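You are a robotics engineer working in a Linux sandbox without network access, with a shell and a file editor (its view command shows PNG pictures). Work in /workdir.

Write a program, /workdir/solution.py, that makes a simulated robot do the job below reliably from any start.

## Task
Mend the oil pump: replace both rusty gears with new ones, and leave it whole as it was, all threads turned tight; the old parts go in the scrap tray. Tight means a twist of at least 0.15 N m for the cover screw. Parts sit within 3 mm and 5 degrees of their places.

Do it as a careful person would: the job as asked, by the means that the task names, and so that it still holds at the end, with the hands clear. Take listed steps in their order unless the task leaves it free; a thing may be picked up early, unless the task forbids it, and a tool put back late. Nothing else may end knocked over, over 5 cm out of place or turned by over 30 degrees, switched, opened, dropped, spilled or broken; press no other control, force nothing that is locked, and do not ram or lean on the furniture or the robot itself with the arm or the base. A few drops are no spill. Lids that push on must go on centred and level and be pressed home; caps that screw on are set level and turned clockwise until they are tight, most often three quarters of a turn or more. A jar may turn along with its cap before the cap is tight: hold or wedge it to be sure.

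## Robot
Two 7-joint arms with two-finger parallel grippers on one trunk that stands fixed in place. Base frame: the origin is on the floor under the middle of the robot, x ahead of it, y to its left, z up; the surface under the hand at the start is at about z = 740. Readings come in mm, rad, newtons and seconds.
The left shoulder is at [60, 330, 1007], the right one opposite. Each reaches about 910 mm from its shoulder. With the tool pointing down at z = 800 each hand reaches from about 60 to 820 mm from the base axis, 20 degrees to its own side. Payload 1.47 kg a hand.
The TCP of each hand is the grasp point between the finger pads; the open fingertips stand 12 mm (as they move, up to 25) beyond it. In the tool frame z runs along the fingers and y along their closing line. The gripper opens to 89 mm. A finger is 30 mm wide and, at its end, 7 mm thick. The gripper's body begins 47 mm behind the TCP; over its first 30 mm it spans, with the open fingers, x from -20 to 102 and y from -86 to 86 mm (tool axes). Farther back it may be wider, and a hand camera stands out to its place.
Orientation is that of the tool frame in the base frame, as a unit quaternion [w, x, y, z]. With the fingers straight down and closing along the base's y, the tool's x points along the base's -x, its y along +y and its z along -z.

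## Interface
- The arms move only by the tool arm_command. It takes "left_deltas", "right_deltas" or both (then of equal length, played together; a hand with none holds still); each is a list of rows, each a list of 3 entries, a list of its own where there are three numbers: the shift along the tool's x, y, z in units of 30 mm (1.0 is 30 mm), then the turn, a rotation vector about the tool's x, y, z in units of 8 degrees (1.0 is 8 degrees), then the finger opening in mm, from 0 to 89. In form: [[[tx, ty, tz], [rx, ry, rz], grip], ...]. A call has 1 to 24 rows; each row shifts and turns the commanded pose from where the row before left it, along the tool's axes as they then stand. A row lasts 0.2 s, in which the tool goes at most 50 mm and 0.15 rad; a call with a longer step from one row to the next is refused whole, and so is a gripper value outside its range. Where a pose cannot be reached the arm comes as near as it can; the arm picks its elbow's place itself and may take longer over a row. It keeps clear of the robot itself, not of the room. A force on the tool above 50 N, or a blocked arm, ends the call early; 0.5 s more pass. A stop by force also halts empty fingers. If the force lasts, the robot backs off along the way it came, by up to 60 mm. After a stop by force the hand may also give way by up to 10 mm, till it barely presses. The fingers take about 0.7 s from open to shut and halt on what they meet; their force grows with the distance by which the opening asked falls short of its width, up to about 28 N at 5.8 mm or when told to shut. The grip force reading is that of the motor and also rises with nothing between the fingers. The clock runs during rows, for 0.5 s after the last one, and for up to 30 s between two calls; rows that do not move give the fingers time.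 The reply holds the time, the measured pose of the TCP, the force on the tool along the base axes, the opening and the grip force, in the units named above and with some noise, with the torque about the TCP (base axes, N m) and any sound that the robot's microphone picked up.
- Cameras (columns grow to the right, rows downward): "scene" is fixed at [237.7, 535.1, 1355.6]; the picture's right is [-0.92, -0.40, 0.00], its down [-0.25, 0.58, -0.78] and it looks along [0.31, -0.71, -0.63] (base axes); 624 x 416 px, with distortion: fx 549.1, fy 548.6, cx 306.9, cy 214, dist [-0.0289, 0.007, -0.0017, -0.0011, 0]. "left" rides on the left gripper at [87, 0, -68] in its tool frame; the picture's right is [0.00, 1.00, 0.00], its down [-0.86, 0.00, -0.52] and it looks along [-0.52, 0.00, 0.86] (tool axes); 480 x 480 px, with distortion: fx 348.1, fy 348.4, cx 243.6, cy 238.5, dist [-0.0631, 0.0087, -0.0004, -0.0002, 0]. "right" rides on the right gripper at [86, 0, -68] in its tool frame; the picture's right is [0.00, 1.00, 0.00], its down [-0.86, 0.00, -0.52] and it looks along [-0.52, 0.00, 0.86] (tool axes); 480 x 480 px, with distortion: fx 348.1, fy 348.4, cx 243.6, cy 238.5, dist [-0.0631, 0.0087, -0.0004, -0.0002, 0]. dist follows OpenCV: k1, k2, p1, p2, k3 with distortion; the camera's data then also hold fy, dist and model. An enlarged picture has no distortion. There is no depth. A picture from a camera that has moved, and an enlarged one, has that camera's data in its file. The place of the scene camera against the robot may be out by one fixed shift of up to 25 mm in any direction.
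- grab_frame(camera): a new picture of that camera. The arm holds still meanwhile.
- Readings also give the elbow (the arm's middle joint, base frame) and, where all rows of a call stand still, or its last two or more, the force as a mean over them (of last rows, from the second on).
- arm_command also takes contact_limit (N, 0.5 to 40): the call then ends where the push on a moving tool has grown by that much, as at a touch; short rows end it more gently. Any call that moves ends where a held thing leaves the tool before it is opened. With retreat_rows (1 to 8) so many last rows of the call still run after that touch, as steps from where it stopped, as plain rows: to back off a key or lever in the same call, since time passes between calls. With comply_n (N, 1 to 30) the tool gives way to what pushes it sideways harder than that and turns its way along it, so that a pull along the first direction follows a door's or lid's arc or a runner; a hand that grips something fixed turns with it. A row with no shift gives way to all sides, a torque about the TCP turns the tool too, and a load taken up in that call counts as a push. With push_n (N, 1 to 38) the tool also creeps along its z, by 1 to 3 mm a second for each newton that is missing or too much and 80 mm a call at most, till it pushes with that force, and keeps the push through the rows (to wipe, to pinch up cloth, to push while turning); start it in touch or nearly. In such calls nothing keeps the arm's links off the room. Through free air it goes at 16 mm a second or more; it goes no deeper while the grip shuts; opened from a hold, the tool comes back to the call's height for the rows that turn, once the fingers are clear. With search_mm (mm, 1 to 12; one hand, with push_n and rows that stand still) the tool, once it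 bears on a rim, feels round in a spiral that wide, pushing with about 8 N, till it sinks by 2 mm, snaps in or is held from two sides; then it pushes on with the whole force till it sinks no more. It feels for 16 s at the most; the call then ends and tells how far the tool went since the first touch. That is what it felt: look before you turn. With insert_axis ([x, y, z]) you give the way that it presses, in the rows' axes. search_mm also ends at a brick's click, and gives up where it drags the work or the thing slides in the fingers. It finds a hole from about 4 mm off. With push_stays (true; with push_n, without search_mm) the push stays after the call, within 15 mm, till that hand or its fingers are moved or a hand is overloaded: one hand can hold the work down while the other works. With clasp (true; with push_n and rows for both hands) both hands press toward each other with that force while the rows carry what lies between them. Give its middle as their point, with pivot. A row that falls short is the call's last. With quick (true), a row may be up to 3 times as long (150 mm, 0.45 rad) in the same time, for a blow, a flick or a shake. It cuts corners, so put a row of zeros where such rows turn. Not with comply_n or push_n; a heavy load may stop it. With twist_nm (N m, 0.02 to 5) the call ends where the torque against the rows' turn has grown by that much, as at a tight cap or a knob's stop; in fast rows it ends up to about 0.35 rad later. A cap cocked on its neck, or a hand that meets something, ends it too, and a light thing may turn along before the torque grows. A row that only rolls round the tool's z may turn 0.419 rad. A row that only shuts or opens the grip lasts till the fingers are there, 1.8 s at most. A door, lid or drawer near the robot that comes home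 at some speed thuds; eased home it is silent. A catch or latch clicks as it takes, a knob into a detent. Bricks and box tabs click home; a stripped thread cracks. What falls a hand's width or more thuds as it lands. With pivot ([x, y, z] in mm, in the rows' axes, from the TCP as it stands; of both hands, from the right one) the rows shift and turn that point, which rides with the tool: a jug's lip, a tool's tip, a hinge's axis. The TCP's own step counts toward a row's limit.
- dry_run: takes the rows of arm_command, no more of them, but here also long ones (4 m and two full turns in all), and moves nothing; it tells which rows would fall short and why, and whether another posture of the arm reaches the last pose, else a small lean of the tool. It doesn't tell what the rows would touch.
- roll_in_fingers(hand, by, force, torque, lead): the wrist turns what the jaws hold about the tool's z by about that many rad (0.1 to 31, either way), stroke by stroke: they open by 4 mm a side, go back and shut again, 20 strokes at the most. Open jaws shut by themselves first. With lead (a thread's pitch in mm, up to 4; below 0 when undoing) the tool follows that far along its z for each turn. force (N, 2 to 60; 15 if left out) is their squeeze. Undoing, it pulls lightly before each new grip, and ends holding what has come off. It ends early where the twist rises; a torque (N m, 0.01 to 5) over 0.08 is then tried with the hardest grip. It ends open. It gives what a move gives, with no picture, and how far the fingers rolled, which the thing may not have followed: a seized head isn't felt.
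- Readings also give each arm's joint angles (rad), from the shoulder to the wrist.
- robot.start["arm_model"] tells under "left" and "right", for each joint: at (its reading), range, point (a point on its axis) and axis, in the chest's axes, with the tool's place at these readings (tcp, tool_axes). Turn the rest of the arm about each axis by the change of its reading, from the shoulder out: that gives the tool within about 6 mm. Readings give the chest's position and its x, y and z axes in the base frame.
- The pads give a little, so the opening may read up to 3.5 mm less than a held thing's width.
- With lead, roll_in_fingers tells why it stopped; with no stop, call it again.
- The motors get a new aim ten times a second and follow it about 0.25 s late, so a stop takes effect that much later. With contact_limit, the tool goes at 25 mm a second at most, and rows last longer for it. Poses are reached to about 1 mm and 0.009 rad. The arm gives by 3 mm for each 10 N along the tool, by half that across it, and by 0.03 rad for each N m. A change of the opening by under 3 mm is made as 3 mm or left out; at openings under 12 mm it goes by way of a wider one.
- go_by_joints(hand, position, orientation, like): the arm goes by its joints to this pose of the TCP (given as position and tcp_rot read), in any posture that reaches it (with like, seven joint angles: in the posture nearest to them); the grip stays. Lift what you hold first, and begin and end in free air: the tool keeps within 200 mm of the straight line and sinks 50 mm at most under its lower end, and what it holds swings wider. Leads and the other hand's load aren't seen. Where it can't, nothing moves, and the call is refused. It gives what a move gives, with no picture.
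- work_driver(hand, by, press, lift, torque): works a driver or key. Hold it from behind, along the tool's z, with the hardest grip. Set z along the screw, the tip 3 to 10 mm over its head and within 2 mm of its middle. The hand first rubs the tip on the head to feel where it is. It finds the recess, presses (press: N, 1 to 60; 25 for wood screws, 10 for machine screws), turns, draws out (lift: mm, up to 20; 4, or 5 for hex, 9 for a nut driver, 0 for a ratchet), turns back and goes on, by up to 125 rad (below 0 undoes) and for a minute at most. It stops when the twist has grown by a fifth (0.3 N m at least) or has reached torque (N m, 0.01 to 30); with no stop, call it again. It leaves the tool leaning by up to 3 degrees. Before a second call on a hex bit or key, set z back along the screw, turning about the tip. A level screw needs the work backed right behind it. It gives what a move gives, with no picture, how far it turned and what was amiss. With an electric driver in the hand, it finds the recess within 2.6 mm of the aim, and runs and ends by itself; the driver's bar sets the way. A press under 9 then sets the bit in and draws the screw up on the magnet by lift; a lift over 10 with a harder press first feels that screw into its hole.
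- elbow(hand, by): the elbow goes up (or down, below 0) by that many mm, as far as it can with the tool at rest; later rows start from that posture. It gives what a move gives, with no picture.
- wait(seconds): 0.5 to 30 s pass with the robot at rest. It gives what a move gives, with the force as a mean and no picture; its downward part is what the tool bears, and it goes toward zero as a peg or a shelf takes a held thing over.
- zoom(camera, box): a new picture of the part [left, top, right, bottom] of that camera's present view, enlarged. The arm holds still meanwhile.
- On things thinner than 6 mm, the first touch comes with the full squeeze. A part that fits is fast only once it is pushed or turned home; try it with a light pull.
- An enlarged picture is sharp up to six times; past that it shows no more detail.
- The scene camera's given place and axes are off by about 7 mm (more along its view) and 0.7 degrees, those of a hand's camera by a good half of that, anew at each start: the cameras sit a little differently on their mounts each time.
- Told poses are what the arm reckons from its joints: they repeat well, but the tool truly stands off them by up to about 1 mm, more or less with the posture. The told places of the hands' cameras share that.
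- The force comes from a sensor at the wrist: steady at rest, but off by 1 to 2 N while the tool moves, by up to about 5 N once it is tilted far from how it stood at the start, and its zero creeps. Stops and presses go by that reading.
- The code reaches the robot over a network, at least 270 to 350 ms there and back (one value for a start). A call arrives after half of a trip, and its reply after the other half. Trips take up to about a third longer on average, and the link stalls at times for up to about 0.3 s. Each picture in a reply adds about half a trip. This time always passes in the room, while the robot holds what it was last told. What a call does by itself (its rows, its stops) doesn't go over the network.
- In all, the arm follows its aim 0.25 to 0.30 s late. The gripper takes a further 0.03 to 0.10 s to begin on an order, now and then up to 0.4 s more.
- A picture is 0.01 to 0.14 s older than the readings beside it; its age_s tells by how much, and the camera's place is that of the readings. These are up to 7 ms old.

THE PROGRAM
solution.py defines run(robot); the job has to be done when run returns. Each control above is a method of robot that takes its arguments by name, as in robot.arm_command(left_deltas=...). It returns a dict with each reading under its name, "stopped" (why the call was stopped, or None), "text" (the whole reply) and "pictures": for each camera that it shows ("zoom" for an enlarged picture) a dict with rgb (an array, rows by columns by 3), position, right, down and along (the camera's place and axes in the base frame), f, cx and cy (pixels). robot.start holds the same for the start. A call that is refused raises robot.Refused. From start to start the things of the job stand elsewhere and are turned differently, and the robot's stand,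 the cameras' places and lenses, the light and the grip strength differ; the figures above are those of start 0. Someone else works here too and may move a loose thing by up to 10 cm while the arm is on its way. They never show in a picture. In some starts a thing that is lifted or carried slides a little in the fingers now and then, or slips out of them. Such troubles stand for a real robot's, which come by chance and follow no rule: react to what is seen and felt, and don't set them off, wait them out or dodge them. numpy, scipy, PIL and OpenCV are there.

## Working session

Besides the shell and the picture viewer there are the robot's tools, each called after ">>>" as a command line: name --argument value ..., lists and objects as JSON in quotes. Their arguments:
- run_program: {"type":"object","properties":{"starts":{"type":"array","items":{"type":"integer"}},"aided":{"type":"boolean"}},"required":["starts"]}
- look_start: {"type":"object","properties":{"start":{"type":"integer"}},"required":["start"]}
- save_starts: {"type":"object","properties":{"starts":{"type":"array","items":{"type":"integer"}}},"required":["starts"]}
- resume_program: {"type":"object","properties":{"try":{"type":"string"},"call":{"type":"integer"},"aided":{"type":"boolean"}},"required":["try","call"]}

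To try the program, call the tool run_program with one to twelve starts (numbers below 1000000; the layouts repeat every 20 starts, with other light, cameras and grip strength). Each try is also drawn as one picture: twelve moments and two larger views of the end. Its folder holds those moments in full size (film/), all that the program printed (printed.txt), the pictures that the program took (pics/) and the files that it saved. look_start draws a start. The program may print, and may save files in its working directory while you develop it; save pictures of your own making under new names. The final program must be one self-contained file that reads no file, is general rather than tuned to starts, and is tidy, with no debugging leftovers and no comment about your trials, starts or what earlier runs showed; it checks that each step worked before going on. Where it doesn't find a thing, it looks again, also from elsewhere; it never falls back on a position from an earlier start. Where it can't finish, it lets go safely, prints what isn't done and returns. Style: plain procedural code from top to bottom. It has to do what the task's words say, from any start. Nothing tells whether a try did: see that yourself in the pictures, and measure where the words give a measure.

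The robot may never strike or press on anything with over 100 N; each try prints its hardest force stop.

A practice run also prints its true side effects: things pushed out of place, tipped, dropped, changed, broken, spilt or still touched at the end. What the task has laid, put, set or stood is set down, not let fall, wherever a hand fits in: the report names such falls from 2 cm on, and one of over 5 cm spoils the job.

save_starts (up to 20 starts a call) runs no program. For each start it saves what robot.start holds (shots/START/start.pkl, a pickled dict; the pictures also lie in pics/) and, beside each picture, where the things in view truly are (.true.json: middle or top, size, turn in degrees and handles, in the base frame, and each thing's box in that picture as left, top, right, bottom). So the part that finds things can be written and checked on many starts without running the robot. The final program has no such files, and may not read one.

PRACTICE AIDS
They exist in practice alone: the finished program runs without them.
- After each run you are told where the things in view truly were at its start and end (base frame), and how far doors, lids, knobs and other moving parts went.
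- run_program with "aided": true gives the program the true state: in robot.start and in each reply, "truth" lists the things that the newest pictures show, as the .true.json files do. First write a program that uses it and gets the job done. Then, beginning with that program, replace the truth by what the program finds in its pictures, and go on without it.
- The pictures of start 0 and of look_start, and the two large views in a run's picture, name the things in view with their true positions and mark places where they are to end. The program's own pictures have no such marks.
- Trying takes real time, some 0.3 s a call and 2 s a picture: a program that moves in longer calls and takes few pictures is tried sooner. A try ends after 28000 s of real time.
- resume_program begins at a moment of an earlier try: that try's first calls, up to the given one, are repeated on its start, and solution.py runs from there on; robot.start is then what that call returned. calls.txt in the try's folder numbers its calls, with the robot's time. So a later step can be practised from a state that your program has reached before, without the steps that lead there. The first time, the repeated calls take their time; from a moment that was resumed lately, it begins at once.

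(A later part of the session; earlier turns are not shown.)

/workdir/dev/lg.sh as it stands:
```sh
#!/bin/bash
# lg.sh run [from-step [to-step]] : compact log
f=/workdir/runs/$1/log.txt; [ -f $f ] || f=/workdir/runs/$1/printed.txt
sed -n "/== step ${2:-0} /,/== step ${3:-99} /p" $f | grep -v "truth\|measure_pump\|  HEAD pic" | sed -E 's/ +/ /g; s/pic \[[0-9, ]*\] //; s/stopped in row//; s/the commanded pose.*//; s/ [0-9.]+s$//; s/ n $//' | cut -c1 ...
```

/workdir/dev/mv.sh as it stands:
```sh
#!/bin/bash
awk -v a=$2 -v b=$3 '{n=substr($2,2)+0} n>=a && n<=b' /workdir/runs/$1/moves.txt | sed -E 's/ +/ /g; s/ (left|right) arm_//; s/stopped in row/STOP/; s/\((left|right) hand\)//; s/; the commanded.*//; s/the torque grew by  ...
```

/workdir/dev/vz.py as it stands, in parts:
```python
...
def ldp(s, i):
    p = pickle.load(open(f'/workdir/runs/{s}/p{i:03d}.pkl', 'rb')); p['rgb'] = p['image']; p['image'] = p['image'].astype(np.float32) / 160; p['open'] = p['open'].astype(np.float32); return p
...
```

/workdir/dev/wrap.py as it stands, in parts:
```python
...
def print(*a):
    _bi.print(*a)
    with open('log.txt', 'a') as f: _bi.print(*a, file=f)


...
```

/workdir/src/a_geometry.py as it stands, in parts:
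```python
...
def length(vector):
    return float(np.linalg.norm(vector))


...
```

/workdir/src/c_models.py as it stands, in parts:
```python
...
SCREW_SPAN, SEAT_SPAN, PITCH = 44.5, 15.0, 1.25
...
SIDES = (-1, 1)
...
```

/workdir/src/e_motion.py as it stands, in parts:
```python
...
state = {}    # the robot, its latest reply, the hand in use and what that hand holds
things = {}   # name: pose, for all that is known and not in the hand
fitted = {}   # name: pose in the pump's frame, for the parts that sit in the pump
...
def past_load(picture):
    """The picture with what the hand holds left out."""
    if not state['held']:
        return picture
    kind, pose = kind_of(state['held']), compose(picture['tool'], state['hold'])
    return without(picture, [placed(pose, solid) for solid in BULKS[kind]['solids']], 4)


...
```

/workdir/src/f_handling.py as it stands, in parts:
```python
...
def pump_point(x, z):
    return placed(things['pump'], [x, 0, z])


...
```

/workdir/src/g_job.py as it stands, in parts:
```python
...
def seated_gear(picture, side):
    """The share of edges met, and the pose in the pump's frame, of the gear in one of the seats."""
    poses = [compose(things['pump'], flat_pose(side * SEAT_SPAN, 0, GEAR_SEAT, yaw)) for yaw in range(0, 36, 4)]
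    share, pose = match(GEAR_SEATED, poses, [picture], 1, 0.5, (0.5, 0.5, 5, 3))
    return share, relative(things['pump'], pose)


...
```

>>> run_program --starts '[138,118,128,116,130,132,136,137,121,125]' --aided true

```text
start 138: the program ran to its end; ended at 89 s after 36 calls; force stops 0; side effects: none; picture: runs/046_start138/film.png
truly, at the start (base frame, mm): new gear middle [511.0, -178.0, 761.0], turned 10.0 degrees; new gear middle [471.0, -348.0, 758.0], turned 152.0 degrees; wear plate middle [550.0, -70.0, 799.0], turned -90.0 degrees; pump cover middle [550.0, -70.0, 817.0], turned -90.0 degrees; cover screw middle [550.0, -26.0, 806.0], turned -90.0 degrees; cover screw middle [550.0, -114.0, 806.0], turned -90.0 degrees; scrap tray top [486.0, 70.0, 744.0], turned -75.0 degrees; scrap tray middle [486.0, 70.0, 755.0], turned -75.0 degrees; hex key middle [367.0, -283.0, 788.0], turned -79.0 degrees; copper bearing shell middle [528.0, 340.0, 760.0], turned 180.0 degrees; rod flange nut middle [440.0, 360.0, 746.0], turned -73.0 degrees; silver bearing shell middle [572.0, 340.0, 760.0], turned 180.0 degrees; key block middle [367.0, -283.0, 760.0], turned -79.0 degrees; shell board middle [550.0, 375.0, 751.0], turned -180.0 degrees; short wrist pin middle [550.0, 415.0, 757.0], turned -90.0 degrees; gear block middle [534.0, -264.0, 755.0], turned -117.0 degrees
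truly, at the end (base frame, mm): new gear middle [511.0, -178.0, 761.0], turned 10.0 degrees; new gear middle [471.0, -348.0, 758.0], turned 152.0 degrees; wear plate middle [550.0, -70.0, 799.0], turned -90.0 degrees; pump cover middle [550.0, -70.0, 817.0], turned -90.0 degrees; cover screw middle [550.0, -26.0, 806.0], turned -90.0 degrees; cover screw middle [550.0, -114.0, 806.0], turned -90.0 degrees; scrap tray top [486.0, 70.0, 744.0], turned -75.0 degrees; hex key middle [367.0, -283.0, 788.0], turned -79.0 degrees; key block middle [367.0, -283.0, 760.0], turned -79.0 degrees; rod flange nut middle [440.0, 360.0, 746.0], turned -73.0 degrees; copper bearing shell middle [528.0, 340.0, 760.0], turned 180.0 degrees; short wrist pin middle [550.0, 415.0, 757.0], turned -90.0 degrees; shell board middle [550.0, 375.0, 751.0], turned -180.0 degrees; gear block middle [534.0, -264.0, 755.0], turned -117.0 degrees; silver bearing shell middle [572.0, 340.0, 760.0], turned 180.0 degrees
right boss [-4.0, -4.0] bench [360. -70.] -2.2
left boss [-1.5, -1.3] bench [360. -70.] -0.7

start 118: the program ran to its end; ended at 87 s after 36 calls; force stops 0; side effects: none; picture: runs/046_start118/film.png
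truly, at the start (base frame, mm): new gear middle [511.0, -178.0, 761.0], turned 10.0 degrees; new gear middle [471.0, -348.0, 758.0], turned 152.0 degrees; wear plate middle [550.0, -70.0, 799.0], turned -90.0 degrees; pump cover middle [550.0, -70.0, 817.0], turned -90.0 degrees; cover screw middle [550.0, -26.0, 806.0], turned -90.0 degrees; cover screw middle [550.0, -114.0, 806.0], turned -90.0 degrees; scrap tray top [486.0, 70.0, 744.0], turned -75.0 degrees; hex key middle [367.0, -283.0, 788.0], turned -79.0 degrees; key block middle [367.0, -283.0, 760.0], turned -79.0 degrees; scrap tray middle [486.0, 70.0, 755.0], turned -75.0 degrees; gear block middle [534.0, -264.0, 755.0], turned -117.0 degrees
truly, at the end (base frame, mm): new gear middle [511.0, -178.0, 761.0], turned 10.0 degrees; new gear middle [471.0, -348.0, 758.0], turned 152.0 degrees; wear plate middle [550.0, -70.0, 799.0], turned -90.0 degrees; pump cover middle [550.0, -70.0, 817.0], turned -90.0 degrees; cover screw middle [550.0, -26.0, 806.0], turned -90.0 degrees; cover screw middle [550.0, -114.0, 806.0], turned -90.0 degrees; scrap tray top [486.0, 70.0, 744.0], turned -75.0 degrees; hex key middle [367.0, -283.0, 788.0], turned -79.0 degrees; key block middle [367.0, -283.0, 760.0], turned -79.0 degrees; rod flange nut middle [440.0, 420.0, 746.0], turned -90.0 degrees; rod flange nut middle [440.0, 360.0, 746.0], turned -73.0 degrees; copper bearing shell middle [528.0, 340.0, 760.0], turned 180.0 degrees; short wrist pin middle [550.0, 415.0, 757.0], turned -90.0 degrees; shell board middle [550.0, 375.0, 751.0], turned -180.0 degrees; gear block middle [534.0, -264.0, 755.0], turned -117.0 degrees; silver bearing shell middle [572.0, 340.0, 760.0], turned 180.0 degrees
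right boss [-1.0, -0.9] bench [360. -70.] 0.0
left boss [-0.9, -0.9] bench [360. -70.] -0.2

start 128: the program ran to its end; ended at 91 s after 36 calls; force stops 0; side effects: none; picture: runs/046_start128/film.png
truly, at the start (base frame, mm): new gear middle [688.0, -145.0, 764.0], turned -126.0 degrees; new gear middle [539.0, -268.0, 764.0], turned 143.0 degrees; wear plate middle [600.0, -20.0, 799.0], turned -90.0 degrees; pump cover middle [600.0, -20.0, 817.0], turned -90.0 degrees; cover screw middle [600.0, 24.0, 806.0], turned -90.0 degrees; cover screw middle [600.0, -64.0, 806.0], turned -90.0 degrees; scrap tray top [558.0, 162.0, 744.0], turned -79.0 degrees; hex key middle [438.0, -142.0, 788.0], turned -65.0 degrees; key block middle [438.0, -142.0, 760.0], turned -65.0 degrees; scrap tray middle [558.0, 162.0, 755.0], turned -79.0 degrees; gear block middle [611.0, -249.0, 755.0], turned -94.0 degrees
truly, at the end (base frame, mm): new gear middle [688.0, -145.0, 764.0], turned -126.0 degrees; new gear middle [539.0, -268.0, 764.0], turned 143.0 degrees; wear plate middle [600.0, -20.0, 799.0], turned -90.0 degrees; pump cover middle [600.0, -20.0, 817.0], turned -90.0 degrees; cover screw middle [600.0, 24.0, 806.0], turned -90.0 degrees; cover screw middle [600.0, -64.0, 806.0], turned -90.0 degrees; scrap tray top [558.0, 162.0, 744.0], turned -79.0 degrees; rod flange nut middle [490.0, 410.0, 746.0], turned -73.0 degrees; rod flange nut middle [490.0, 470.0, 746.0], turned -90.0 degrees; hex key middle [438.0, -142.0, 788.0], turned -65.0 degrees; copper bearing shell middle [578.0, 390.0, 760.0], turned 180.0 degrees; key block middle [438.0, -142.0, 760.0], turned -65.0 degrees
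right boss [-1.3, -1.4] bench [410.  40.] -0.3
left boss [-1.1, -1.3] bench [410.  40.] -0.3

start 116: the program ran to its end; ended at 86 s after 37 calls; force stops 0; side effects: none; picture: runs/046_start116/film.png
truly, at the start (base frame, mm): new gear middle [419.0, -161.0, 764.0], turned 3.0 degrees; new gear middle [655.0, -297.0, 764.0], turned 159.0 degrees; wear plate middle [500.0, -70.0, 799.0], turned -90.0 degrees; pump cover middle [500.0, -70.0, 817.0], turned -90.0 degrees; cover screw middle [500.0, -26.0, 806.0], turned -90.0 degrees; cover screw middle [500.0, -114.0, 806.0], turned -90.0 degrees; scrap tray top [491.0, 88.0, 744.0], turned -117.0 degrees; hex key middle [310.0, -149.0, 788.0], turned -76.0 degrees; key block middle [310.0, -149.0, 760.0], turned -76.0 degrees; scrap tray middle [491.0, 88.0, 755.0], turned -117.0 degrees; copper bearing shell middle [478.0, 340.0, 760.0], turned 180.0 degrees; rod flange nut middle [390.0, 360.0, 746.0], turned -73.0 degrees; gear block middle [561.0, -258.0, 755.0], turned -64.0 degrees; silver bearing shell middle [522.0, 340.0, 760.0], turned 180.0 degrees
truly, at the end (base frame, mm): new gear middle [419.0, -161.0, 764.0], turned 3.0 degrees; new gear middle [655.0, -297.0, 764.0], turned 159.0 degrees; wear plate middle [500.0, -70.0, 799.0], turned -90.0 degrees; pump cover middle [500.0, -70.0, 817.0], turned -90.0 degrees; cover screw middle [500.0, -26.0, 806.0], turned -90.0 degrees; cover screw middle [500.0, -114.0, 806.0], turned -90.0 degrees; scrap tray top [491.0, 88.0, 744.0], turned -117.0 degrees; rod flange nut middle [390.0, 420.0, 746.0], turned -90.0 degrees; rod flange nut middle [390.0, 360.0, 746.0], turned -73.0 degrees; copper bearing shell middle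 [478.0, 340.0, 760.0], turned 180.0 degrees; short wrist pin middle [500.0, 415.0, 757.0], turned -90.0 degrees; shell board middle [500.0, 375.0, 751.0], turned -180.0 degrees; key block middle [310.0, -149.0, 760.0], turned -76.0 degrees; silver bearing shell middle [522.0, 340.0, 760.0], turned 180.0 degrees
right boss [-1.4, -1.3] bench [310.  50.] -0.6
left boss [-1.4, -1.3] bench [310.  50.] -0.3

start 130: the program ran to its end; ended at 65 s after 26 calls; force stops 0; side effects: none; picture: runs/046_start130/film.png
truly, at the start (base frame, mm): new gear middle [629.0, -396.0, 764.0], turned -104.0 degrees; new gear middle [700.0, -294.0, 764.0], turned -23.0 degrees; wear plate middle [600.0, -120.0, 799.0], turned -90.0 degrees; pump cover middle [600.0, -120.0, 817.0], turned -90.0 degrees; cover screw middle [600.0, -76.0, 806.0], turned -90.0 degrees; cover screw middle [600.0, -164.0, 806.0], turned -90.0 degrees; scrap tray top [679.0, 31.0, 744.0], turned -84.0 degrees; hex key middle [443.0, -379.0, 788.0], turned -114.0 degrees; rod flange nut middle [490.0, 310.0, 746.0], turned -73.0 degrees; copper bearing shell middle [578.0, 290.0, 760.0], turned 180.0 degrees; key block middle [443.0, -379.0, 760.0], turned -114.0 degrees; silver bearing shell middle [622.0, 290.0, 760.0], turned 180.0 degrees; scrap tray middle [679.0, 31.0, 755.0], turned -84.0 degrees; rod flange nut middle [490.0, 370.0, 746.0], turned -90.0 degrees; shell board middle [600.0, 325.0, 751.0], turned -180.0 degrees; short wrist pin middle [600.0, 365.0, 757.0], turned -90.0 degrees
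truly, at the end (base frame, mm): new gear middle [629.0, -396.0, 764.0], turned -104.0 degrees; new gear middle [700.0, -294.0, 764.0], turned -23.0 degrees; wear plate middle [600.0, -120.0, 799.0], turned -90.0 degrees; pump cover middle [600.0, -120.0, 817.0], turned -90.0 degrees; cover screw middle [600.0, -76.0, 806.0], turned -90.0 degrees; cover screw middle [600.0, -164.0, 806.0], turned -90.0 degrees; scrap tray top [679.0, 31.0, 744.0], turned -84.0 degrees; hex key middle [443.0, -379.0, 788.0], turned -114.0 degrees; key block middle [443.0, -379.0, 760.0], turned -114.0 degrees; rod flange nut middle [490.0, 370.0, 746.0], turned -90.0 degrees; rod flange nut middle [490.0, 310.0, 746.0], turned -73.0 degrees
right boss [-1.2, -1.3] bench [410.   0.] -0.3
left boss [] bench [410.   0.] -0.5

start 132: the program ran to its end; ended at 84 s after 36 calls; force stops 0; side effects: none; picture: runs/046_start132/film.png
truly, at the start (base frame, mm): new gear middle [584.0, 78.0, 764.0], turned 119.0 degrees; new gear middle [579.0, 9.0, 764.0], turned -105.0 degrees; wear plate middle [500.0, 80.0, 799.0], turned -90.0 degrees; pump cover middle [500.0, 80.0, 817.0], turned -90.0 degrees; cover screw middle [500.0, 124.0, 806.0], turned -90.0 degrees; cover screw middle [500.0, 36.0, 806.0], turned -90.0 degrees; scrap tray top [575.0, 230.0, 744.0], turned -82.0 degrees; hex key middle [353.0, -40.0, 788.0], turned -128.0 degrees; key block middle [353.0, -40.0, 760.0], turned -128.0 degrees; gear block middle [490.0, -95.0, 755.0], turned -90.0 degrees; scrap tray middle [575.0, 230.0, 755.0], turned -82.0 degrees; copper bearing shell middle [478.0, 490.0, 760.0], turned 180.0 degrees; rod flange nut middle [390.0, 510.0, 746.0], turned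 -73.0 degrees; silver bearing shell middle [522.0, 490.0, 760.0], turned 180.0 degrees
truly, at the end (base frame, mm): new gear middle [584.0, 78.0, 764.0], turned 119.0 degrees; new gear middle [579.0, 9.0, 764.0], turned -105.0 degrees; wear plate middle [500.0, 80.0, 799.0], turned -90.0 degrees; pump cover middle [500.0, 80.0, 817.0], turned -90.0 degrees; cover screw middle [500.0, 124.0, 806.0], turned -90.0 degrees; cover screw middle [500.0, 36.0, 806.0], turned -90.0 degrees; scrap tray top [575.0, 230.0, 744.0], turned -82.0 degrees; rod flange nut middle [390.0, 510.0, 746.0], turned -73.0 degrees; copper bearing shell middle [478.0, 490.0, 760.0], turned 180.0 degrees; rod flange nut middle [390.0, 570.0, 746.0], turned -90.0 degrees; silver bearing shell middle [522.0, 490.0, 760.0], turned 180.0 degrees; shell board middle [500.0, 525.0, 751.0], turned -180.0 degrees; short wrist pin middle [500.0, 565.0, 757.0], turned -90.0 degrees
right boss [-1.2, -1.4] bench [310. 200.] -0.5
left boss [-0.9, -0.8] bench [310. 200.] -0.4

start 136: the program ran to its end; ended at 92 s after 40 calls; force stops 0; side effects: none; picture: runs/046_start136/film.png
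truly, at the start (base frame, mm): new gear middle [419.0, -161.0, 764.0], turned 3.0 degrees; new gear middle [655.0, -297.0, 764.0], turned 159.0 degrees; wear plate middle [500.0, -70.0, 799.0], turned -90.0 degrees; pump cover middle [500.0, -70.0, 817.0], turned -90.0 degrees; cover screw middle [500.0, -26.0, 806.0], turned -90.0 degrees; cover screw middle [500.0, -114.0, 806.0], turned -90.0 degrees; scrap tray top [491.0, 88.0, 744.0], turned -117.0 degrees; scrap tray middle [491.0, 88.0, 755.0], turned -117.0 degrees; hex key middle [310.0, -149.0, 788.0], turned -76.0 degrees; gear block middle [561.0, -258.0, 755.0], turned -64.0 degrees; key block middle [310.0, -149.0, 760.0], turned -76.0 degrees; copper bearing shell middle [478.0, 340.0, 760.0], turned 180.0 degrees; rod flange nut middle [390.0, 360.0, 746.0], turned -73.0 degrees; silver bearing shell middle [522.0, 340.0, 760.0], turned 180.0 degrees; shell board middle [500.0, 375.0, 751.0], turned -180.0 degrees
truly, at the end (base frame, mm): new gear middle [419.0, -161.0, 764.0], turned 3.0 degrees; new gear middle [655.0, -297.0, 764.0], turned 159.0 degrees; wear plate middle [500.0, -70.0, 799.0], turned -90.0 degrees; pump cover middle [500.0, -70.0, 817.0], turned -90.0 degrees; cover screw middle [500.0, -26.0, 806.0], turned -90.0 degrees; cover screw middle [500.0, -114.0, 806.0], turned -90.0 degrees; scrap tray top [491.0, 88.0, 744.0], turned -117.0 degrees; rod flange nut middle [390.0, 360.0, 746.0], turned -73.0 degrees; hex key middle [310.0, -149.0, 788.0], turned -76.0 degrees; copper bearing shell middle [478.0, 340.0, 760.0], turned 180.0 degrees; short wrist pin middle [500.0, 415.0, 757.0], turned -90.0 degrees; shell board middle [500.0, 375.0, 751.0], turned -180.0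 degrees; key block middle [310.0, -149.0, 760.0], turned -76.0 degrees; silver bearing shell middle [522.0, 340.0, 760.0], turned 180.0 degrees; new piston middle [500.0, 550.0, 779.0], turned -180.0 degrees
right boss [-0.9, -1.1] bench [310.  50.] -0.2
left boss [-0.7, -0.6] bench [310.  50.] 0.2

start 137: the program ran to its end; ended at 93 s after 38 calls; force stops 0; side effects: none; picture: runs/046_start137/film.png
truly, at the start (base frame, mm): new gear middle [496.0, -327.0, 764.0], turned -110.0 degrees; new gear middle [419.0, -121.0, 764.0], turned -47.0 degrees; wear plate middle [500.0, -70.0, 799.0], turned -90.0 degrees; pump cover middle [500.0, -70.0, 817.0], turned -90.0 degrees; cover screw middle [500.0, -26.0, 806.0], turned -90.0 degrees; cover screw middle [500.0, -114.0, 806.0], turned -90.0 degrees; scrap tray top [443.0, 136.0, 744.0], turned -118.0 degrees; hex key middle [317.0, -305.0, 788.0], turned -91.0 degrees; key block middle [317.0, -305.0, 760.0], turned -91.0 degrees; gear block middle [490.0, -245.0, 755.0], turned -90.0 degrees; scrap tray middle [443.0, 136.0, 755.0], turned -118.0 degrees; copper bearing shell middle [478.0, 340.0, 760.0], turned 180.0 degrees; rod flange nut middle [390.0, 360.0, 746.0], turned -73.0 degrees; silver bearing shell middle [522.0, 340.0, 760.0], turned 180.0 degrees
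truly, at the end (base frame, mm): new gear middle [496.0, -327.0, 764.0], turned -110.0 degrees; new gear middle [419.0, -121.0, 764.0], turned -47.0 degrees; wear plate middle [500.0, -70.0, 799.0], turned -90.0 degrees; pump cover middle [500.0, -70.0, 817.0], turned -90.0 degrees; cover screw middle [500.0, -26.0, 806.0], turned -90.0 degrees; cover screw middle [500.0, -114.0, 806.0], turned -90.0 degrees; scrap tray top [443.0, 136.0, 744.0], turned -118.0 degrees; hex key middle [317.0, -305.0, 788.0], turned -91.0 degrees; key block middle [317.0, -305.0, 760.0], turned -91.0 degrees; rod flange nut middle [390.0, 420.0, 746.0], turned -90.0 degrees; rod flange nut middle [390.0, 360.0, 746.0], turned -73.0 degrees; copper bearing shell middle [478.0, 340.0, 760.0], turned 180.0 degrees; short wrist pin middle [500.0, 415.0, 757.0], turned -90.0 degrees; shell board middle [500.0, 375.0, 751.0], turned -180.0 degrees; silver bearing shell middle [522.0, 340.0, 760.0], turned 180.0 degrees; new piston middle [500.0, 550.0, 779.0], turned -180.0 degrees
right boss [-0.6, -0.7] bench [310.  10.] 0.0
left boss [-1.2, -1.3] bench [310.  10.] -0.6

start 121: the program ran to its end; ended at 96 s after 40 calls; force stops 0; side effects: none; picture: runs/046_start121/film.png
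truly, at the start (base frame, mm): new gear middle [516.0, 70.0, 764.0], turned -173.0 degrees; new gear middle [698.0, -70.0, 764.0], turned 180.0 degrees; wear plate middle [600.0, 80.0, 799.0], turned -90.0 degrees; pump cover middle [600.0, 80.0, 817.0], turned -90.0 degrees; cover screw middle [600.0, 124.0, 806.0], turned -90.0 degrees; cover screw middle [600.0, 36.0, 806.0], turned -90.0 degrees; scrap tray top [589.0, 287.0, 744.0], turned -75.0 degrees; hex key middle [452.0, -98.0, 788.0], turned -96.0 degrees; scrap tray middle [589.0, 287.0, 755.0], turned -75.0 degrees; copper bearing shell middle [578.0, 490.0, 760.0], turned 180.0 degrees; rod flange nut middle [490.0, 510.0, 746.0], turned -73.0 degrees; silver bearing shell middle [622.0, 490.0, 760.0], turned 180.0 degrees; key block middle [452.0, -98.0, 760.0], turned -96.0 degrees; rod flange nut middle [490.0, 570.0, 746.0], turned -90.0 degrees; shell board middle [600.0, 525.0, 751.0], turned -180.0 degrees; short wrist pin middle [600.0, 565.0, 757.0], turned -90.0 degrees
truly, at the end (base frame, mm): new gear middle [516.0, 70.0, 764.0], turned -173.0 degrees; new gear middle [698.0, -70.0, 764.0], turned 180.0 degrees; wear plate middle [600.0, 80.0, 799.0], turned -90.0 degrees; pump cover middle [600.0, 80.0, 817.0], turned -90.0 degrees; cover screw middle [600.0, 124.0, 806.0], turned -90.0 degrees; scrap tray top [589.0, 287.0, 744.0], turned -75.0 degrees; rod flange nut middle [490.0, 510.0, 746.0], turned -73.0 degrees; rod flange nut middle [490.0, 570.0, 746.0], turned -90.0 degrees; copper bearing shell middle [578.0, 490.0, 760.0], turned 180.0 degrees
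right boss [-1.3, -1.2] bench [410. 200.] -0.4
left boss [-1.0, -0.7] bench [410. 200.] -0.1

start 125: the program ran to its end; ended at 90 s after 37 calls; force stops 0; side effects: none; picture: runs/046_start125/film.png
truly, at the start (base frame, mm): new gear middle [649.0, -112.0, 758.0], turned 168.0 degrees; new gear middle [542.0, -20.0, 758.0], turned 27.0 degrees; wear plate middle [650.0, -20.0, 799.0], turned -90.0 degrees; pump cover middle [650.0, -20.0, 817.0], turned -90.0 degrees; cover screw middle [650.0, 24.0, 806.0], turned -90.0 degrees; cover screw middle [650.0, -64.0, 806.0], turned -90.0 degrees; scrap tray top [584.0, 143.0, 744.0], turned -125.0 degrees; hex key middle [565.0, -202.0, 788.0], turned -103.0 degrees; scrap tray middle [584.0, 143.0, 755.0], turned -125.0 degrees; key block middle [565.0, -202.0, 760.0], turned -103.0 degrees; rod flange nut middle [540.0, 410.0, 746.0], turned -73.0 degrees; gear block middle [684.0, -200.0, 755.0], turned -71.0 degrees; copper bearing shell middle [628.0, 390.0, 760.0], turned 180.0 degrees; silver bearing shell middle [672.0, 390.0, 760.0], turned 180.0 degrees; rod flange nut middle [540.0, 470.0, 746.0], turned -90.0 degrees; shell board middle [650.0, 425.0, 751.0], turned -180.0 degrees
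truly, at the end (base frame, mm): new gear middle [649.0, -112.0, 758.0], turned 168.0 degrees; new gear middle [542.0, -20.0, 758.0], turned 27.0 degrees; wear plate middle [650.0, -20.0, 799.0], turned -90.0 degrees; pump cover middle [650.0, -20.0, 817.0], turned -90.0 degrees; cover screw middle [650.0, 24.0, 806.0], turned -90.0 degrees; cover screw middle [650.0, -64.0, 806.0], turned -90.0 degrees; scrap tray top [584.0, 143.0, 744.0], turned -125.0 degrees; rod flange nut middle [540.0, 410.0, 746.0], turned -73.0 degrees; rod flange nut middle [540.0, 470.0, 746.0], turned -90.0 degrees; hex key middle [565.0, -202.0, 788.0], turned -103.0 degrees
right boss [-1.0, -0.6] bench [460. 100.] 0.0
left boss [-0.9, -0.8] bench [460. 100.] -0.1
```

```bash
cd /workdir && cat dev/vz.py | head -40; cat > dev/t_seat.py <<'E'
import sys; sys.path.insert(0,'/workdir/dev')
from vz import *
import re, glob
def go(run, ids):
    for i in ids:
        p = ldp(run, i)
        things.clear(); things.update(p['things']); fitted.clear(); fitted.update(p['fitted'])
        state.update(held=p['held'], hold=p['hold'], astray=set())
        out=[]
        for side in SIDES:
            s, pose = seated_gear(past_load(p), side)
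            w = pump_point(side*SEAT_SPAN, 48)
            there = [t['name'] for t in p['truth'] if 'centre' in t and 'gear' in t['name'] and length(np.array(t['centre'])-w)<5]
            out.append('%.2f dz %.1f %s' % (s, pose[0][2]-48, there))
        print(run, i, p['held'], round(p['tool'][0][2]), out)
go('044_start130', [36,37,38,39,40,51,52])
for run in ('044_start129','044_start133','044_start135','044_start139'):
    L=open('/workdir/runs/%s/log.txt'%run).read()
    go(run, sorted({int(x) for x in re.findall(r'PUMP_OPEN pic \[(\d+)\]', L)}))
E
python3 dev/t_seat.py
```

```text
import pickle, sys, glob, json, time
for f in sorted(glob.glob('/workdir/src/[a-d]_*.py')): exec(open(f).read())
def load(path, corr=None):
    d = pickle.load(open(path if path.endswith('.pkl') else path + '.pkl', 'rb'))
    if 'image' in d: return d
    rgb = d['rgb']; im = rgb.astype(np.float32)
    A = np.array([d['right'], d['down'], d['along']], float).T; u, _, vt = np.linalg.svd(A)
    op = np.ones(rgb.shape[:2], np.float32); op[:2] = op[-2:] = 0; op[:, :2] = op[:, -2:] = 0
    p = dict(rgb=rgb, image=im / 160, camera=(np.array(d['position'], float), u @ vt), focal=np.array([d['f'], d.get('fy', d['f'])]), centre=np.array([d['cx'], d['cy']]), dist=d.get('dist', [0] * 5), open=op, truth=d.get('truth'), tcp=d.get('tcp'))
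    return p if corr is None else corrected(p, corr)
def tru(p, name): return [t for t in p['truth'] if t['name'] == name and 'centre' in t]
def ortho(p, centre, half, step):
    return sample(p['rgb'], to_pixels(p, ground(np.array(centre, float), half, step)))
def overlay(p, items, k=2, col=(0, 255, 0)):
    im = cv2.resize(p['rgb'], None, fx=k, fy=k, interpolation=cv2.INTER_CUBIC)
    for body, pose in items:
        i = seen_edges(body, pose, p['camera'][0])
        a, b = [(to_pixels(p, placed(pose, body['points'][i] + s * body['steps'][i])) + 0.5) * k - 0.5 for s in (-0.25, 0.25)]
        for q, r in zip(a, b): cv2.line(im, tuple(int(x) for x in q * 16), tuple(int(x) for x in r * 16), col, 1, cv2.LINE_AA, 4)
    return im
def sheet(path, ims, cols, size=None, labels=None):
    size = size or ims[0].shape[1]
    h = int(size * ims[0].shape[0] / ims[0].shape[1])
    out = np.zeros((h * ((len(ims) - 1) // cols + 1), size * cols, 3), np.uint8)
    for i, im in enumerate(ims):
        if im.dtype != np.uint8: im = (np.clip(im, 0, 1) * 255).astype(np.uint8)
        if im.ndim == 2: im = np.dstack([im] * 3)
        t = cv2.resize(im, (size, h), interpolation=cv2.INTER_AREA if im.shape[1] > size else cv2.INTER_CUBIC).copy()
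        if labels: cv2.putText(t, str(labels[i]), (3, 14), 0, 0.45, (255, 255, 0), 1)
        out[i // cols * h:(i // cols + 1) * h, i % cols * size:(i % cols + 1) * size] = t
    cv2.imwrite(path, out[..., ::-1])
def gridded(p, centre, half, step, every=5):
    im = ortho(p, centre, half, step).copy(); n = im.shape[0]; c = n // 2
    for k in range(-int(half // every), int(half // every) + 1):
        x = int(round(c + k * every / step))
        if 0 <= x < n:
            col = (255, 0, 0) if k == 0 else (0, 255, 255) if k % 2 == 0 else (0, 120, 120)
            im[x, ::4] = col; im[::4, x] = col
    return im
def dimfit(build, q, free, sets, spacing, reaches, verbose=True):Traceback (most recent call last):
  File "/workdir/dev/t_seat.py", line 16, in <module>
    go('044_start130', [36,37,38,39,40,51,52])
    ~~^^^^^^^^^^^^^^^^^^^^^^^^^^^^^^^^^^^^^^^^
  File "/workdir/dev/t_seat.py", line 7, in go
    things.clear(); things.update(p['things']); fitted.clear(); fitted.update(p['fitted'])
    ^^^^^^
NameError: name 'things' is not defined. Did you mean: 'tints'?
```

```bash
cd /workdir && W=200 dev/lg.sh 044_start132 10 11 | grep -v measure_hold | head -70
```

```text
 220.6 #95 == step 10 undo_screw (1,) real 396
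 224.9 #99 sight_screw rise -0.4 roll 94 hold [ 0.2 0.3 68.9]
 231.9 #101 press_home key calls 2 off [ 0.3 -0.8 0.4] tip [ 0.3 -1. 0.4] lean 0.0 F [-0.3 -0.3 -0.1]
 240.0 #103 next_bite True [499.3 34.1 890.8] F [-1.2 -1. 2.5] T 0.00
 248.2 #105 next_bite True [499.1 33.9 891.8] F [-1.4 -1. 3.9] T 0.00
 256.3 #107 next_bite True [499.2 33.9 892.8] F [-2.1 -0.9 5.9] T -0.01
 264.4 #109 next_bite False [499.6 33.9 895.6] F [-4.5 0.9 8.8] T 0.01
 269.5 #114 sight_screw rise 2.3 roll 93 hold [ 0.3 0.5 71.8]
 276.1 #116 press_home key calls 2 off [-0. -0.4 0.5] tip [-0.2 -0.8 0.5] lean 0.0 F [-0.6 -0.3 0.3]
 284.3 #118 next_bite True [499.2 34.2 896.8] F [-1.2 -1.3 2.6] T 0.00
 292.5 #120 next_bite True [499.2 34.4 897.5] F [-1.8 -0.9 4.3] T 0.01
 300.8 #122 next_bite True [499.1 34.5 898.2] F [-1.5 -1.7 3.6] T -0.02
 308.9 #124 next_bite False [500.7 34.5 903.7] F [-3.3 1.8 10.7] T -0.01
 313.6 #129 sight_screw rise 5.5 roll 87 hold [ 0.1 0.5 71.9]
 320.1 #131 press_home key calls 2 off [ 0.1 -0.8 0.7] tip [-0.3 -0.8 0.7] lean 0.0 F [-0.1 -0.5 0.1]
 328.3 #133 next_bite True [499.1 34.1 899.8] F [-1.4 0.5 3.9] T 0.02
 336.5 #135 next_bite True [498.6 33.5 900.7] F [-3.6 0.6 3.9] T -0.57
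 337.8 #136 STOP  2 (left hand): the torque grew by the amount asked; 
 338.8 #137 unwind from -0.75 roll 90.8 w 18.4 to 0.01 roll 74.6 calls 1
 343.1 #142 sight_screw rise 7.1 roll 78 hold [ 0.1 0.3 71.5]
 349.2 #144 press_home key calls 2 off [0.5 0. 1.2] tip [ 0.4 -0. 1.2] lean 0.0 F [-0.1 -0.2 -0.1]
 350.4 #145 STOP  3 (left hand): the torque grew by the amount asked; 
 351.5 #146 unwind from -0.71 roll 88.1 w 16.7 to 0.01 roll 72.2 calls 1
 355.8 #151 sight_screw rise 7.1 roll 75 hold [ 0.5 0.5 72.2]
 361.7 #153 press_home key calls 2 off [-0.1 -0.8 0.8] tip [ 0. -0.4 0.8] lean 0.0 F [-0.8 -0.1 -0.1]
 363.1 #154 STOP  3 (left hand): the torque grew by the amount asked; 
 364.1 #155 unwind from -0.80 roll 89.7 w 17.6 to 0.01 roll 71.9 calls 1
 368.3 #160 sight_screw rise 7.1 roll 74 hold [ 0.7 0.3 72.3]
 374.5 #162 press_home key calls 2 off [-0.3 -0.5 0.7] tip [-0.2 -0.7 0.7] lean 0.0 F [-0.2 -0.7 -0.6]
 375.8 #163 STOP  3 (left hand): the torque grew by the amount asked; 
 376.9 #164 unwind from -0.58 roll 88.4 w 17.3 to 0.00 roll 76.5 calls 1
 381.3 #169 sight_screw rise 7.1 roll 79 hold [ 1.7 0.3 72.5]
 387.4 #171 press_home key calls 2 off [ 0.2 -0.4 0.6] tip [ 0.2 -0.4 0.6] lean 0.0 F [-0.3 -0.5 -0.5]
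 388.7 #172 STOP  3 (left hand): the torque grew by the amount asked; 
 390.1 #173 unwind from -0.76 roll 88.0 w 16.7 to 0.02 roll 71.6 calls 1
 394.5 #178 sight_screw rise 7.1 roll 74 hold [ 1.6 0.3 72.5]
 400.8 #180 press_home key calls 2 off [ 0.1 -0.5 0.4] tip [ 0. -0.5 0.4] lean 0.0 F [-0.3 -0.6 -0.2]
 402.0 #181 STOP  3 (left hand): the torque grew by the amount asked; 
 403.1 #182 unwind from -0.60 roll 88.8 w 17.6 to 0.01 roll 75.5 calls 1
 407.3 #187 sight_screw rise 7.0 roll 77 hold [ 3.3 0.1 72.5]
 413.3 #189 press_home key calls 2 off [-0. -0.7 0.5] tip [ 0.2 -0.7 0.5] lean 0.0 F [-0.6 -0.8 -0.2]
 414.5 #190 STOP  3 (left hand): the torque grew by the amount asked; 
 415.6 #191 unwind from -0.58 roll 89.8 w 18.0 to 0.02 roll 77.3 calls 1
 421.7 #195 measure_loose key block KEY_BLOCK share 0.80 [351.7, -40.7, 739.7] yaw -128.7 tilt 0.0 n
 428.4 #197 press_home key calls 2 off [0.3 0.1 0.4] tip [ 0.7 -0.1 0.4] lean 0.6 F [0. 0.1 0.1]
 433.2 #201 measure_loose key KEY share 0.80 [352.9, -40.4, 746.1] yaw -128.3 tilt 0.0 n
 440.4 #204 take key by left opening 40 w 15.7 lean 0 hold [-0.7 -0. 68.9]
 444.4 #208 sight_screw rise 7.1 roll 79 hold [-0.5 -0.6 68.7]
 450.6 #210 press_home key calls 2 off [ 0.2 -1.3 0.4] tip [ 0.1 -1.2 0.4] lean 0.0 F [ 0. -0.9 -0.1]
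 452.0 #211 STOP  3 (left hand): the torque grew by the amount asked; 
 453.2 #212 unwind from -0.76 roll 88.6 w 16.7 to -0.01 roll 71.4 calls 1
Setback: the screw does not come out.
 457.6 #217 sight_screw rise 7.0 roll 74 hold [-0.8 0.2 68.6]
 463.8 #219 press_home key calls 2 off [-0. -0.5 0.5] tip [-0.1 -0.7 0.5] lean 0.0 F [ 0.3 -1. -0.1]
 465.1 #220 STOP  3 (left hand): the torque grew by the amount asked; 
 466.3 #221 unwind from -0.73 roll 88.7 w 17.3 to 0.01 roll 72.3 calls 1
 470.5 #226 sight_screw rise 7.1 roll 76 hold [-0.5 0.3 68.8]
 476.5 #228 press_home key calls 2 off [ 0.1 -0.8 0.4] tip [ 0.2 -0.3 0.4] lean 0.0 F [-0.4 -0.5 0.2]
 477.9 #229 STOP  3 (left hand): the torque grew by the amount asked; 
 479.0 #230 unwind from -0.80 roll 89.1 w 17.6 to 0.01 roll 72.0 calls 1
 483.5 #235 sight_screw rise 7.1 roll 74 hold [ 0.2 0.2 68.7]
 489.6 #237 press_home key calls 2 off [-0.3 -0.3 0.4] tip [-0. -0.4 0.4] lean 0.0 F [-0.1 -1.3 0. ]
 490.9 #238 STOP  3 (left hand): the torque grew by the amount asked; 
 492.0 #239 unwind from -0.66 roll 88.2 w 16.7 to 0.00 roll 73.4 calls 1
 496.3 #244 sight_screw rise 7.0 roll 77 hold [-0.1 0.3 68.8]
 502.6 #246 press_home key calls 2 off [-0.1 -0.5 0.6] tip [-0.1 -0.6 0.6] lean 0.0 F [-0.3 -1.2 0. ]
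 503.9 #247 STOP  3 (left hand): the torque grew by the amount asked; 
 505.1 #248 unwind from -0.84 roll 88.4 w 16.7 to 0.00 roll 70.1 calls 1
 509.5 #253 sight_screw rise 7.1 roll 73 hold [ 0.5 0.3 68.9]
 515.7 #255 press_home key calls 2 off [ 0.1 -0.5 0.7] tip [-0.2 -0.6 0.7] lean 0.0 F [ 0.1 -0.9 -0.2]
```

```bash
cd /workdir && W=230 dev/mv.sh 044_start132 130 147; W=200 dev/lg.sh 044_start132 10 11 | grep -v measure_hold | tail -32; awk '/== step 10/,/== step 11/' runs/044_start132/log.txt | grep -A1 "HEAD pic" | grep truth | grep -o "('cover screw'[^)]*)" | awk 'NR<60' | uniq -c | head -30
```

```text
 316.5 #130 rows 2 p [500.1,34.3,925.2] roll 87.5 lean 0.3 F [-0.5,-0.3,-0.6] T [0.04,-0.06,0.0] w 15.7 gf 28 j [57,15,-26,107,8,60,-98] bend 59 | | 
 320.1 #131 rows 14 {'cl': 8} p [499.4,33.7,899.1] roll 87.5 lean 0.3 F [-0.1,-0.5,0.1] T [0.02,0.0,0.0] w 15.7 gf 28 j [56,17,-25,109,8,56,-98] bend 56 | STOP 14 : touch
 323.0 #132 rows 10 {'twist_nm': 0.5} p [499.1,34.6,899.5] roll 327.1 lean 0.3 F [-2.9,0.4,0.4] T [-0.03,0.06,-0.01] w 15.7 gf 28 j [88,29,-62,108,29,62,127] bend 56 | | 
 328.3 #133 rows 22 p [499.1,34.1,899.8] roll 87.7 lean 0.1 F [-1.4,0.5,3.9] T [0.06,0.02,0.02] w 15.7 gf 28 j [56,17,-24,109,8,56,-98] bend 55 | | 
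 331.2 #134 rows 10 {'twist_nm': 0.5} p [499.6,34.4,900.3] roll 327.4 lean 0.3 F [-2.0,0.3,4.2] T [-0.04,0.01,0.0] w 15.7 gf 28 j [88,29,-63,108,30,62,127] bend 56 | | 
 336.5 #135 rows 22 p [498.6,33.5,900.7] roll 86.8 lean 0.1 F [-3.6,0.6,3.9] T [-0.04,0.06,-0.57] w 16.0 gf 28 j [58,17,-26,109,9,56,-100] bend 56 | | 
 337.8 #136 rows 3 {'twist_nm': 0.5} p [498.6,33.7,900.5] roll 90.8 lean 0.1 F [-1.9,-1.0,0.1] T [0.1,-0.05,-0.75] w 18.4 gf 28 j [57,17,-25,109,8,56,-95] bend 56 | STOP 2 : twist
 338.8 #137 rows 1 p [498.6,34.1,900.3] roll 74.6 lean 0.1 F [-0.7,-0.5,-0.8] T [-0.04,-0.03,0.01] w 15.7 gf 28 j [54,16,-22,109,7,56,-111] bend 55 | | 
 340.3 #138 rows 1 {'cl': 12} p [499.1,33.6,916.0] roll 74.7 lean 0.1 F [-0.5,-0.3,-0.6] T [0.03,-0.06,0.0] w 15.7 gf 28 j [54,15,-22,108,7,58,-110] bend 58 | | 
 341.8 #139 rows 3 p [500.0,34.1,927.5] roll 74.6 lean 0.1 F [-0.4,0.0,-1.1] T [-0.01,-0.06,0.0] w 15.7 gf 28 j [54,14,-22,107,6,60,-110] bend 60 | | 
 343.1 #140 left wait rows 0 {'seconds': 0.5} p [499.8,34.1,927.5] roll 74.6 lean 0.1 F [-0.4,-0.1,-1.0] T [0.0,-0.05,0.0] w 15.7 gf 27 j [54,14,-22,107,6,60,-110] bend 60 | | 
 345.7 #143 rows 1 p [498.9,35.3,925.0] roll 78.3 lean 0.1 F [0.1,-0.3,-0.8] T [0.04,0.03,0.01] w 15.7 gf 28 j [54,14,-23,107,6,60,-106] bend 59 | | 
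 349.2 #144 rows 14 {'cl': 8} p [499.5,34.7,900.9] roll 78.3 lean 0.1 F [-0.1,-0.2,-0.1] T [-0.06,-0.01,0.01] w 15.7 gf 28 j [56,16,-24,109,8,56,-107] bend 56 | STOP 13 : touch
 350.4 #145 rows 3 {'twist_nm': 0.5} p [498.8,33.7,901.0] roll 88.1 lean 0.6 F [0.7,-1.9,-1.2] T [0.15,-0.12,-0.71] w 16.7 gf 28 j [56,16,-24,110,7,55,-97] bend 55 | STOP 3 : twist
 351.5 #146 rows 1 p [498.8,34.4,901.3] roll 72.2 lean 0.6 F [-0.6,-0.9,-0.2] T [-0.01,-0.04,0.01] w 15.7 gf 28 j [54,16,-21,110,7,55,-113] bend 55 | | 
 352.9 #147 rows 1 {'cl': 12} p [498.9,34.3,915.4] roll 72.1 lean 0.5 F [-0.4,-0.3,-0.9] T [0.03,-0.05,0.0] w 15.7 gf 28 j [54,14,-21,109,6,57,-112] bend 57 | | 
 463.8 #219 press_home key calls 2 off [-0. -0.5 0.5] tip [-0.1 -0.7 0.5] lean 0.0 F [ 0.3 -1. -0.1]
 465.1 #220 STOP  3 (left hand): the torque grew by the amount asked; 
 466.3 #221 unwind from -0.73 roll 88.7 w 17.3 to 0.01 roll 72.3 calls 1
 470.5 #226 sight_screw rise 7.1 roll 76 hold [-0.5 0.3 68.8]
 476.5 #228 press_home key calls 2 off [ 0.1 -0.8 0.4] tip [ 0.2 -0.3 0.4] lean 0.0 F [-0.4 -0.5 0.2]
 477.9 #229 STOP  3 (left hand): the torque grew by the amount asked; 
 479.0 #230 unwind from -0.80 roll 89.1 w 17.6 to 0.01 roll 72.0 calls 1
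 483.5 #235 sight_screw rise 7.1 roll 74 hold [ 0.2 0.2 68.7]
 489.6 #237 press_home key calls 2 off [-0.3 -0.3 0.4] tip [-0. -0.4 0.4] lean 0.0 F [-0.1 -1.3 0. ]
 490.9 #238 STOP  3 (left hand): the torque grew by the amount asked; 
 492.0 #239 unwind from -0.66 roll 88.2 w 16.7 to 0.00 roll 73.4 calls 1
 496.3 #244 sight_screw rise 7.0 roll 77 hold [-0.1 0.3 68.8]
 502.6 #246 press_home key calls 2 off [-0.1 -0.5 0.6] tip [-0.1 -0.6 0.6] lean 0.0 F [-0.3 -1.2 0. ]
 503.9 #247 STOP  3 (left hand): the torque grew by the amount asked; 
 505.1 #248 unwind from -0.84 roll 88.4 w 16.7 to 0.00 roll 70.1 calls 1
 509.5 #253 sight_screw rise 7.1 roll 73 hold [ 0.5 0.3 68.9]
 515.7 #255 press_home key calls 2 off [ 0.1 -0.5 0.7] tip [-0.2 -0.6 0.7] lean 0.0 F [ 0.1 -0.9 -0.2]
 517.0 #256 STOP  3 (left hand): the torque grew by the amount asked; 
 518.2 #257 unwind from -1.06 roll 88.3 w 16.7 to 0.00 roll 65.2 calls 1
 522.8 #262 sight_screw rise 7.0 roll 67 hold [-0.2 0.3 68.9]
 529.0 #264 press_home key calls 2 off [ 0.2 -0.8 0.6] tip [ 0.1 -0.9 0.6] lean 0.0 F [-0.2 -0.5 0. ]
 530.4 #265 STOP  3 (left hand): the torque grew by the amount asked; 
 531.7 #266 unwind from -1.02 roll 88.6 w 17.3 to 0.02 roll 66.1 calls 1
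 536.2 #271 sight_screw rise 7.0 roll 69 hold [ 0. 0.3 68.9]
 542.3 #273 press_home key calls 2 off [-0. -0.3 0.5] tip [ 0. -0.5 0.5] lean 0.0 F [-0.1 -0.2 0.2]
 543.6 #274 STOP  3 (left hand): the torque grew by the amount asked; 
 544.9 #275 unwind from -1.15 roll 89.1 w 17.3 to 0.02 roll 63.9 calls 1
 549.4 #280 sight_screw rise 7.0 roll 66 hold [-0.1 0.4 68.9]
 555.7 #282 press_home key calls 2 off [-0.1 -0.6 0.5] tip [ 0.1 -0.6 0.5] lean 0.0 F [-0.1 -1. -0.4]
 561.1 #284 next_bite True [499.1 34.1 897.6] F [-0.6 -0.9 1.7] T 0.01
 577.0 #292 sight_screw rise 6.5 roll 67 hold [-0.1 0.4 68.8]
 577.0 #292 == step 11 stow_key () real 1093
      1 ('cover screw', [500.0, 36.0, 806.0], -90.0, 0)
      1 ('cover screw', [500.0, 35.0, 809.0], -30.0, 0)
      1 ('cover screw', [500.0, 35.0, 812.0], -157.0, 0)
      1 ('cover screw', [500.0, 35.0, 814.0], -46.0, 0)
      1 ('cover screw', [500.0, 36.0, 814.0], -49.0, 0)
      1 ('cover screw', [500.0, 36.0, 814.0], -50.0, 0)
      1 ('cover screw', [500.0, 35.0, 814.0], -46.0, 0)
      1 ('cover screw', [500.0, 35.0, 814.0], -49.0, 0)
      1 ('cover screw', [500.0, 35.0, 814.0], -46.0, 0)
      1 ('cover screw', [500.0, 36.0, 814.0], -46.0, 0)
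      1 ('cover screw', [500.0, 36.0, 814.0], -50.0, 0)
      2 ('cover screw', [500.0, 35.0, 814.0], -49.0, 0)
      1 ('cover screw', [500.0, 35.0, 814.0], -47.0, 0)
      1 ('cover screw', [500.0, 35.0, 814.0], -51.0, 0)
      1 ('cover screw', [500.0, 35.0, 814.0], -56.0, 0)
      1 ('cover screw', [500.0, 36.0, 814.0], -55.0, 0)
      1 ('cover screw', [500.0, 35.0, 814.0], -57.0, 0)
      1 ('cover screw', [500.0, 35.0, 814.0], -118.0, 0)
```

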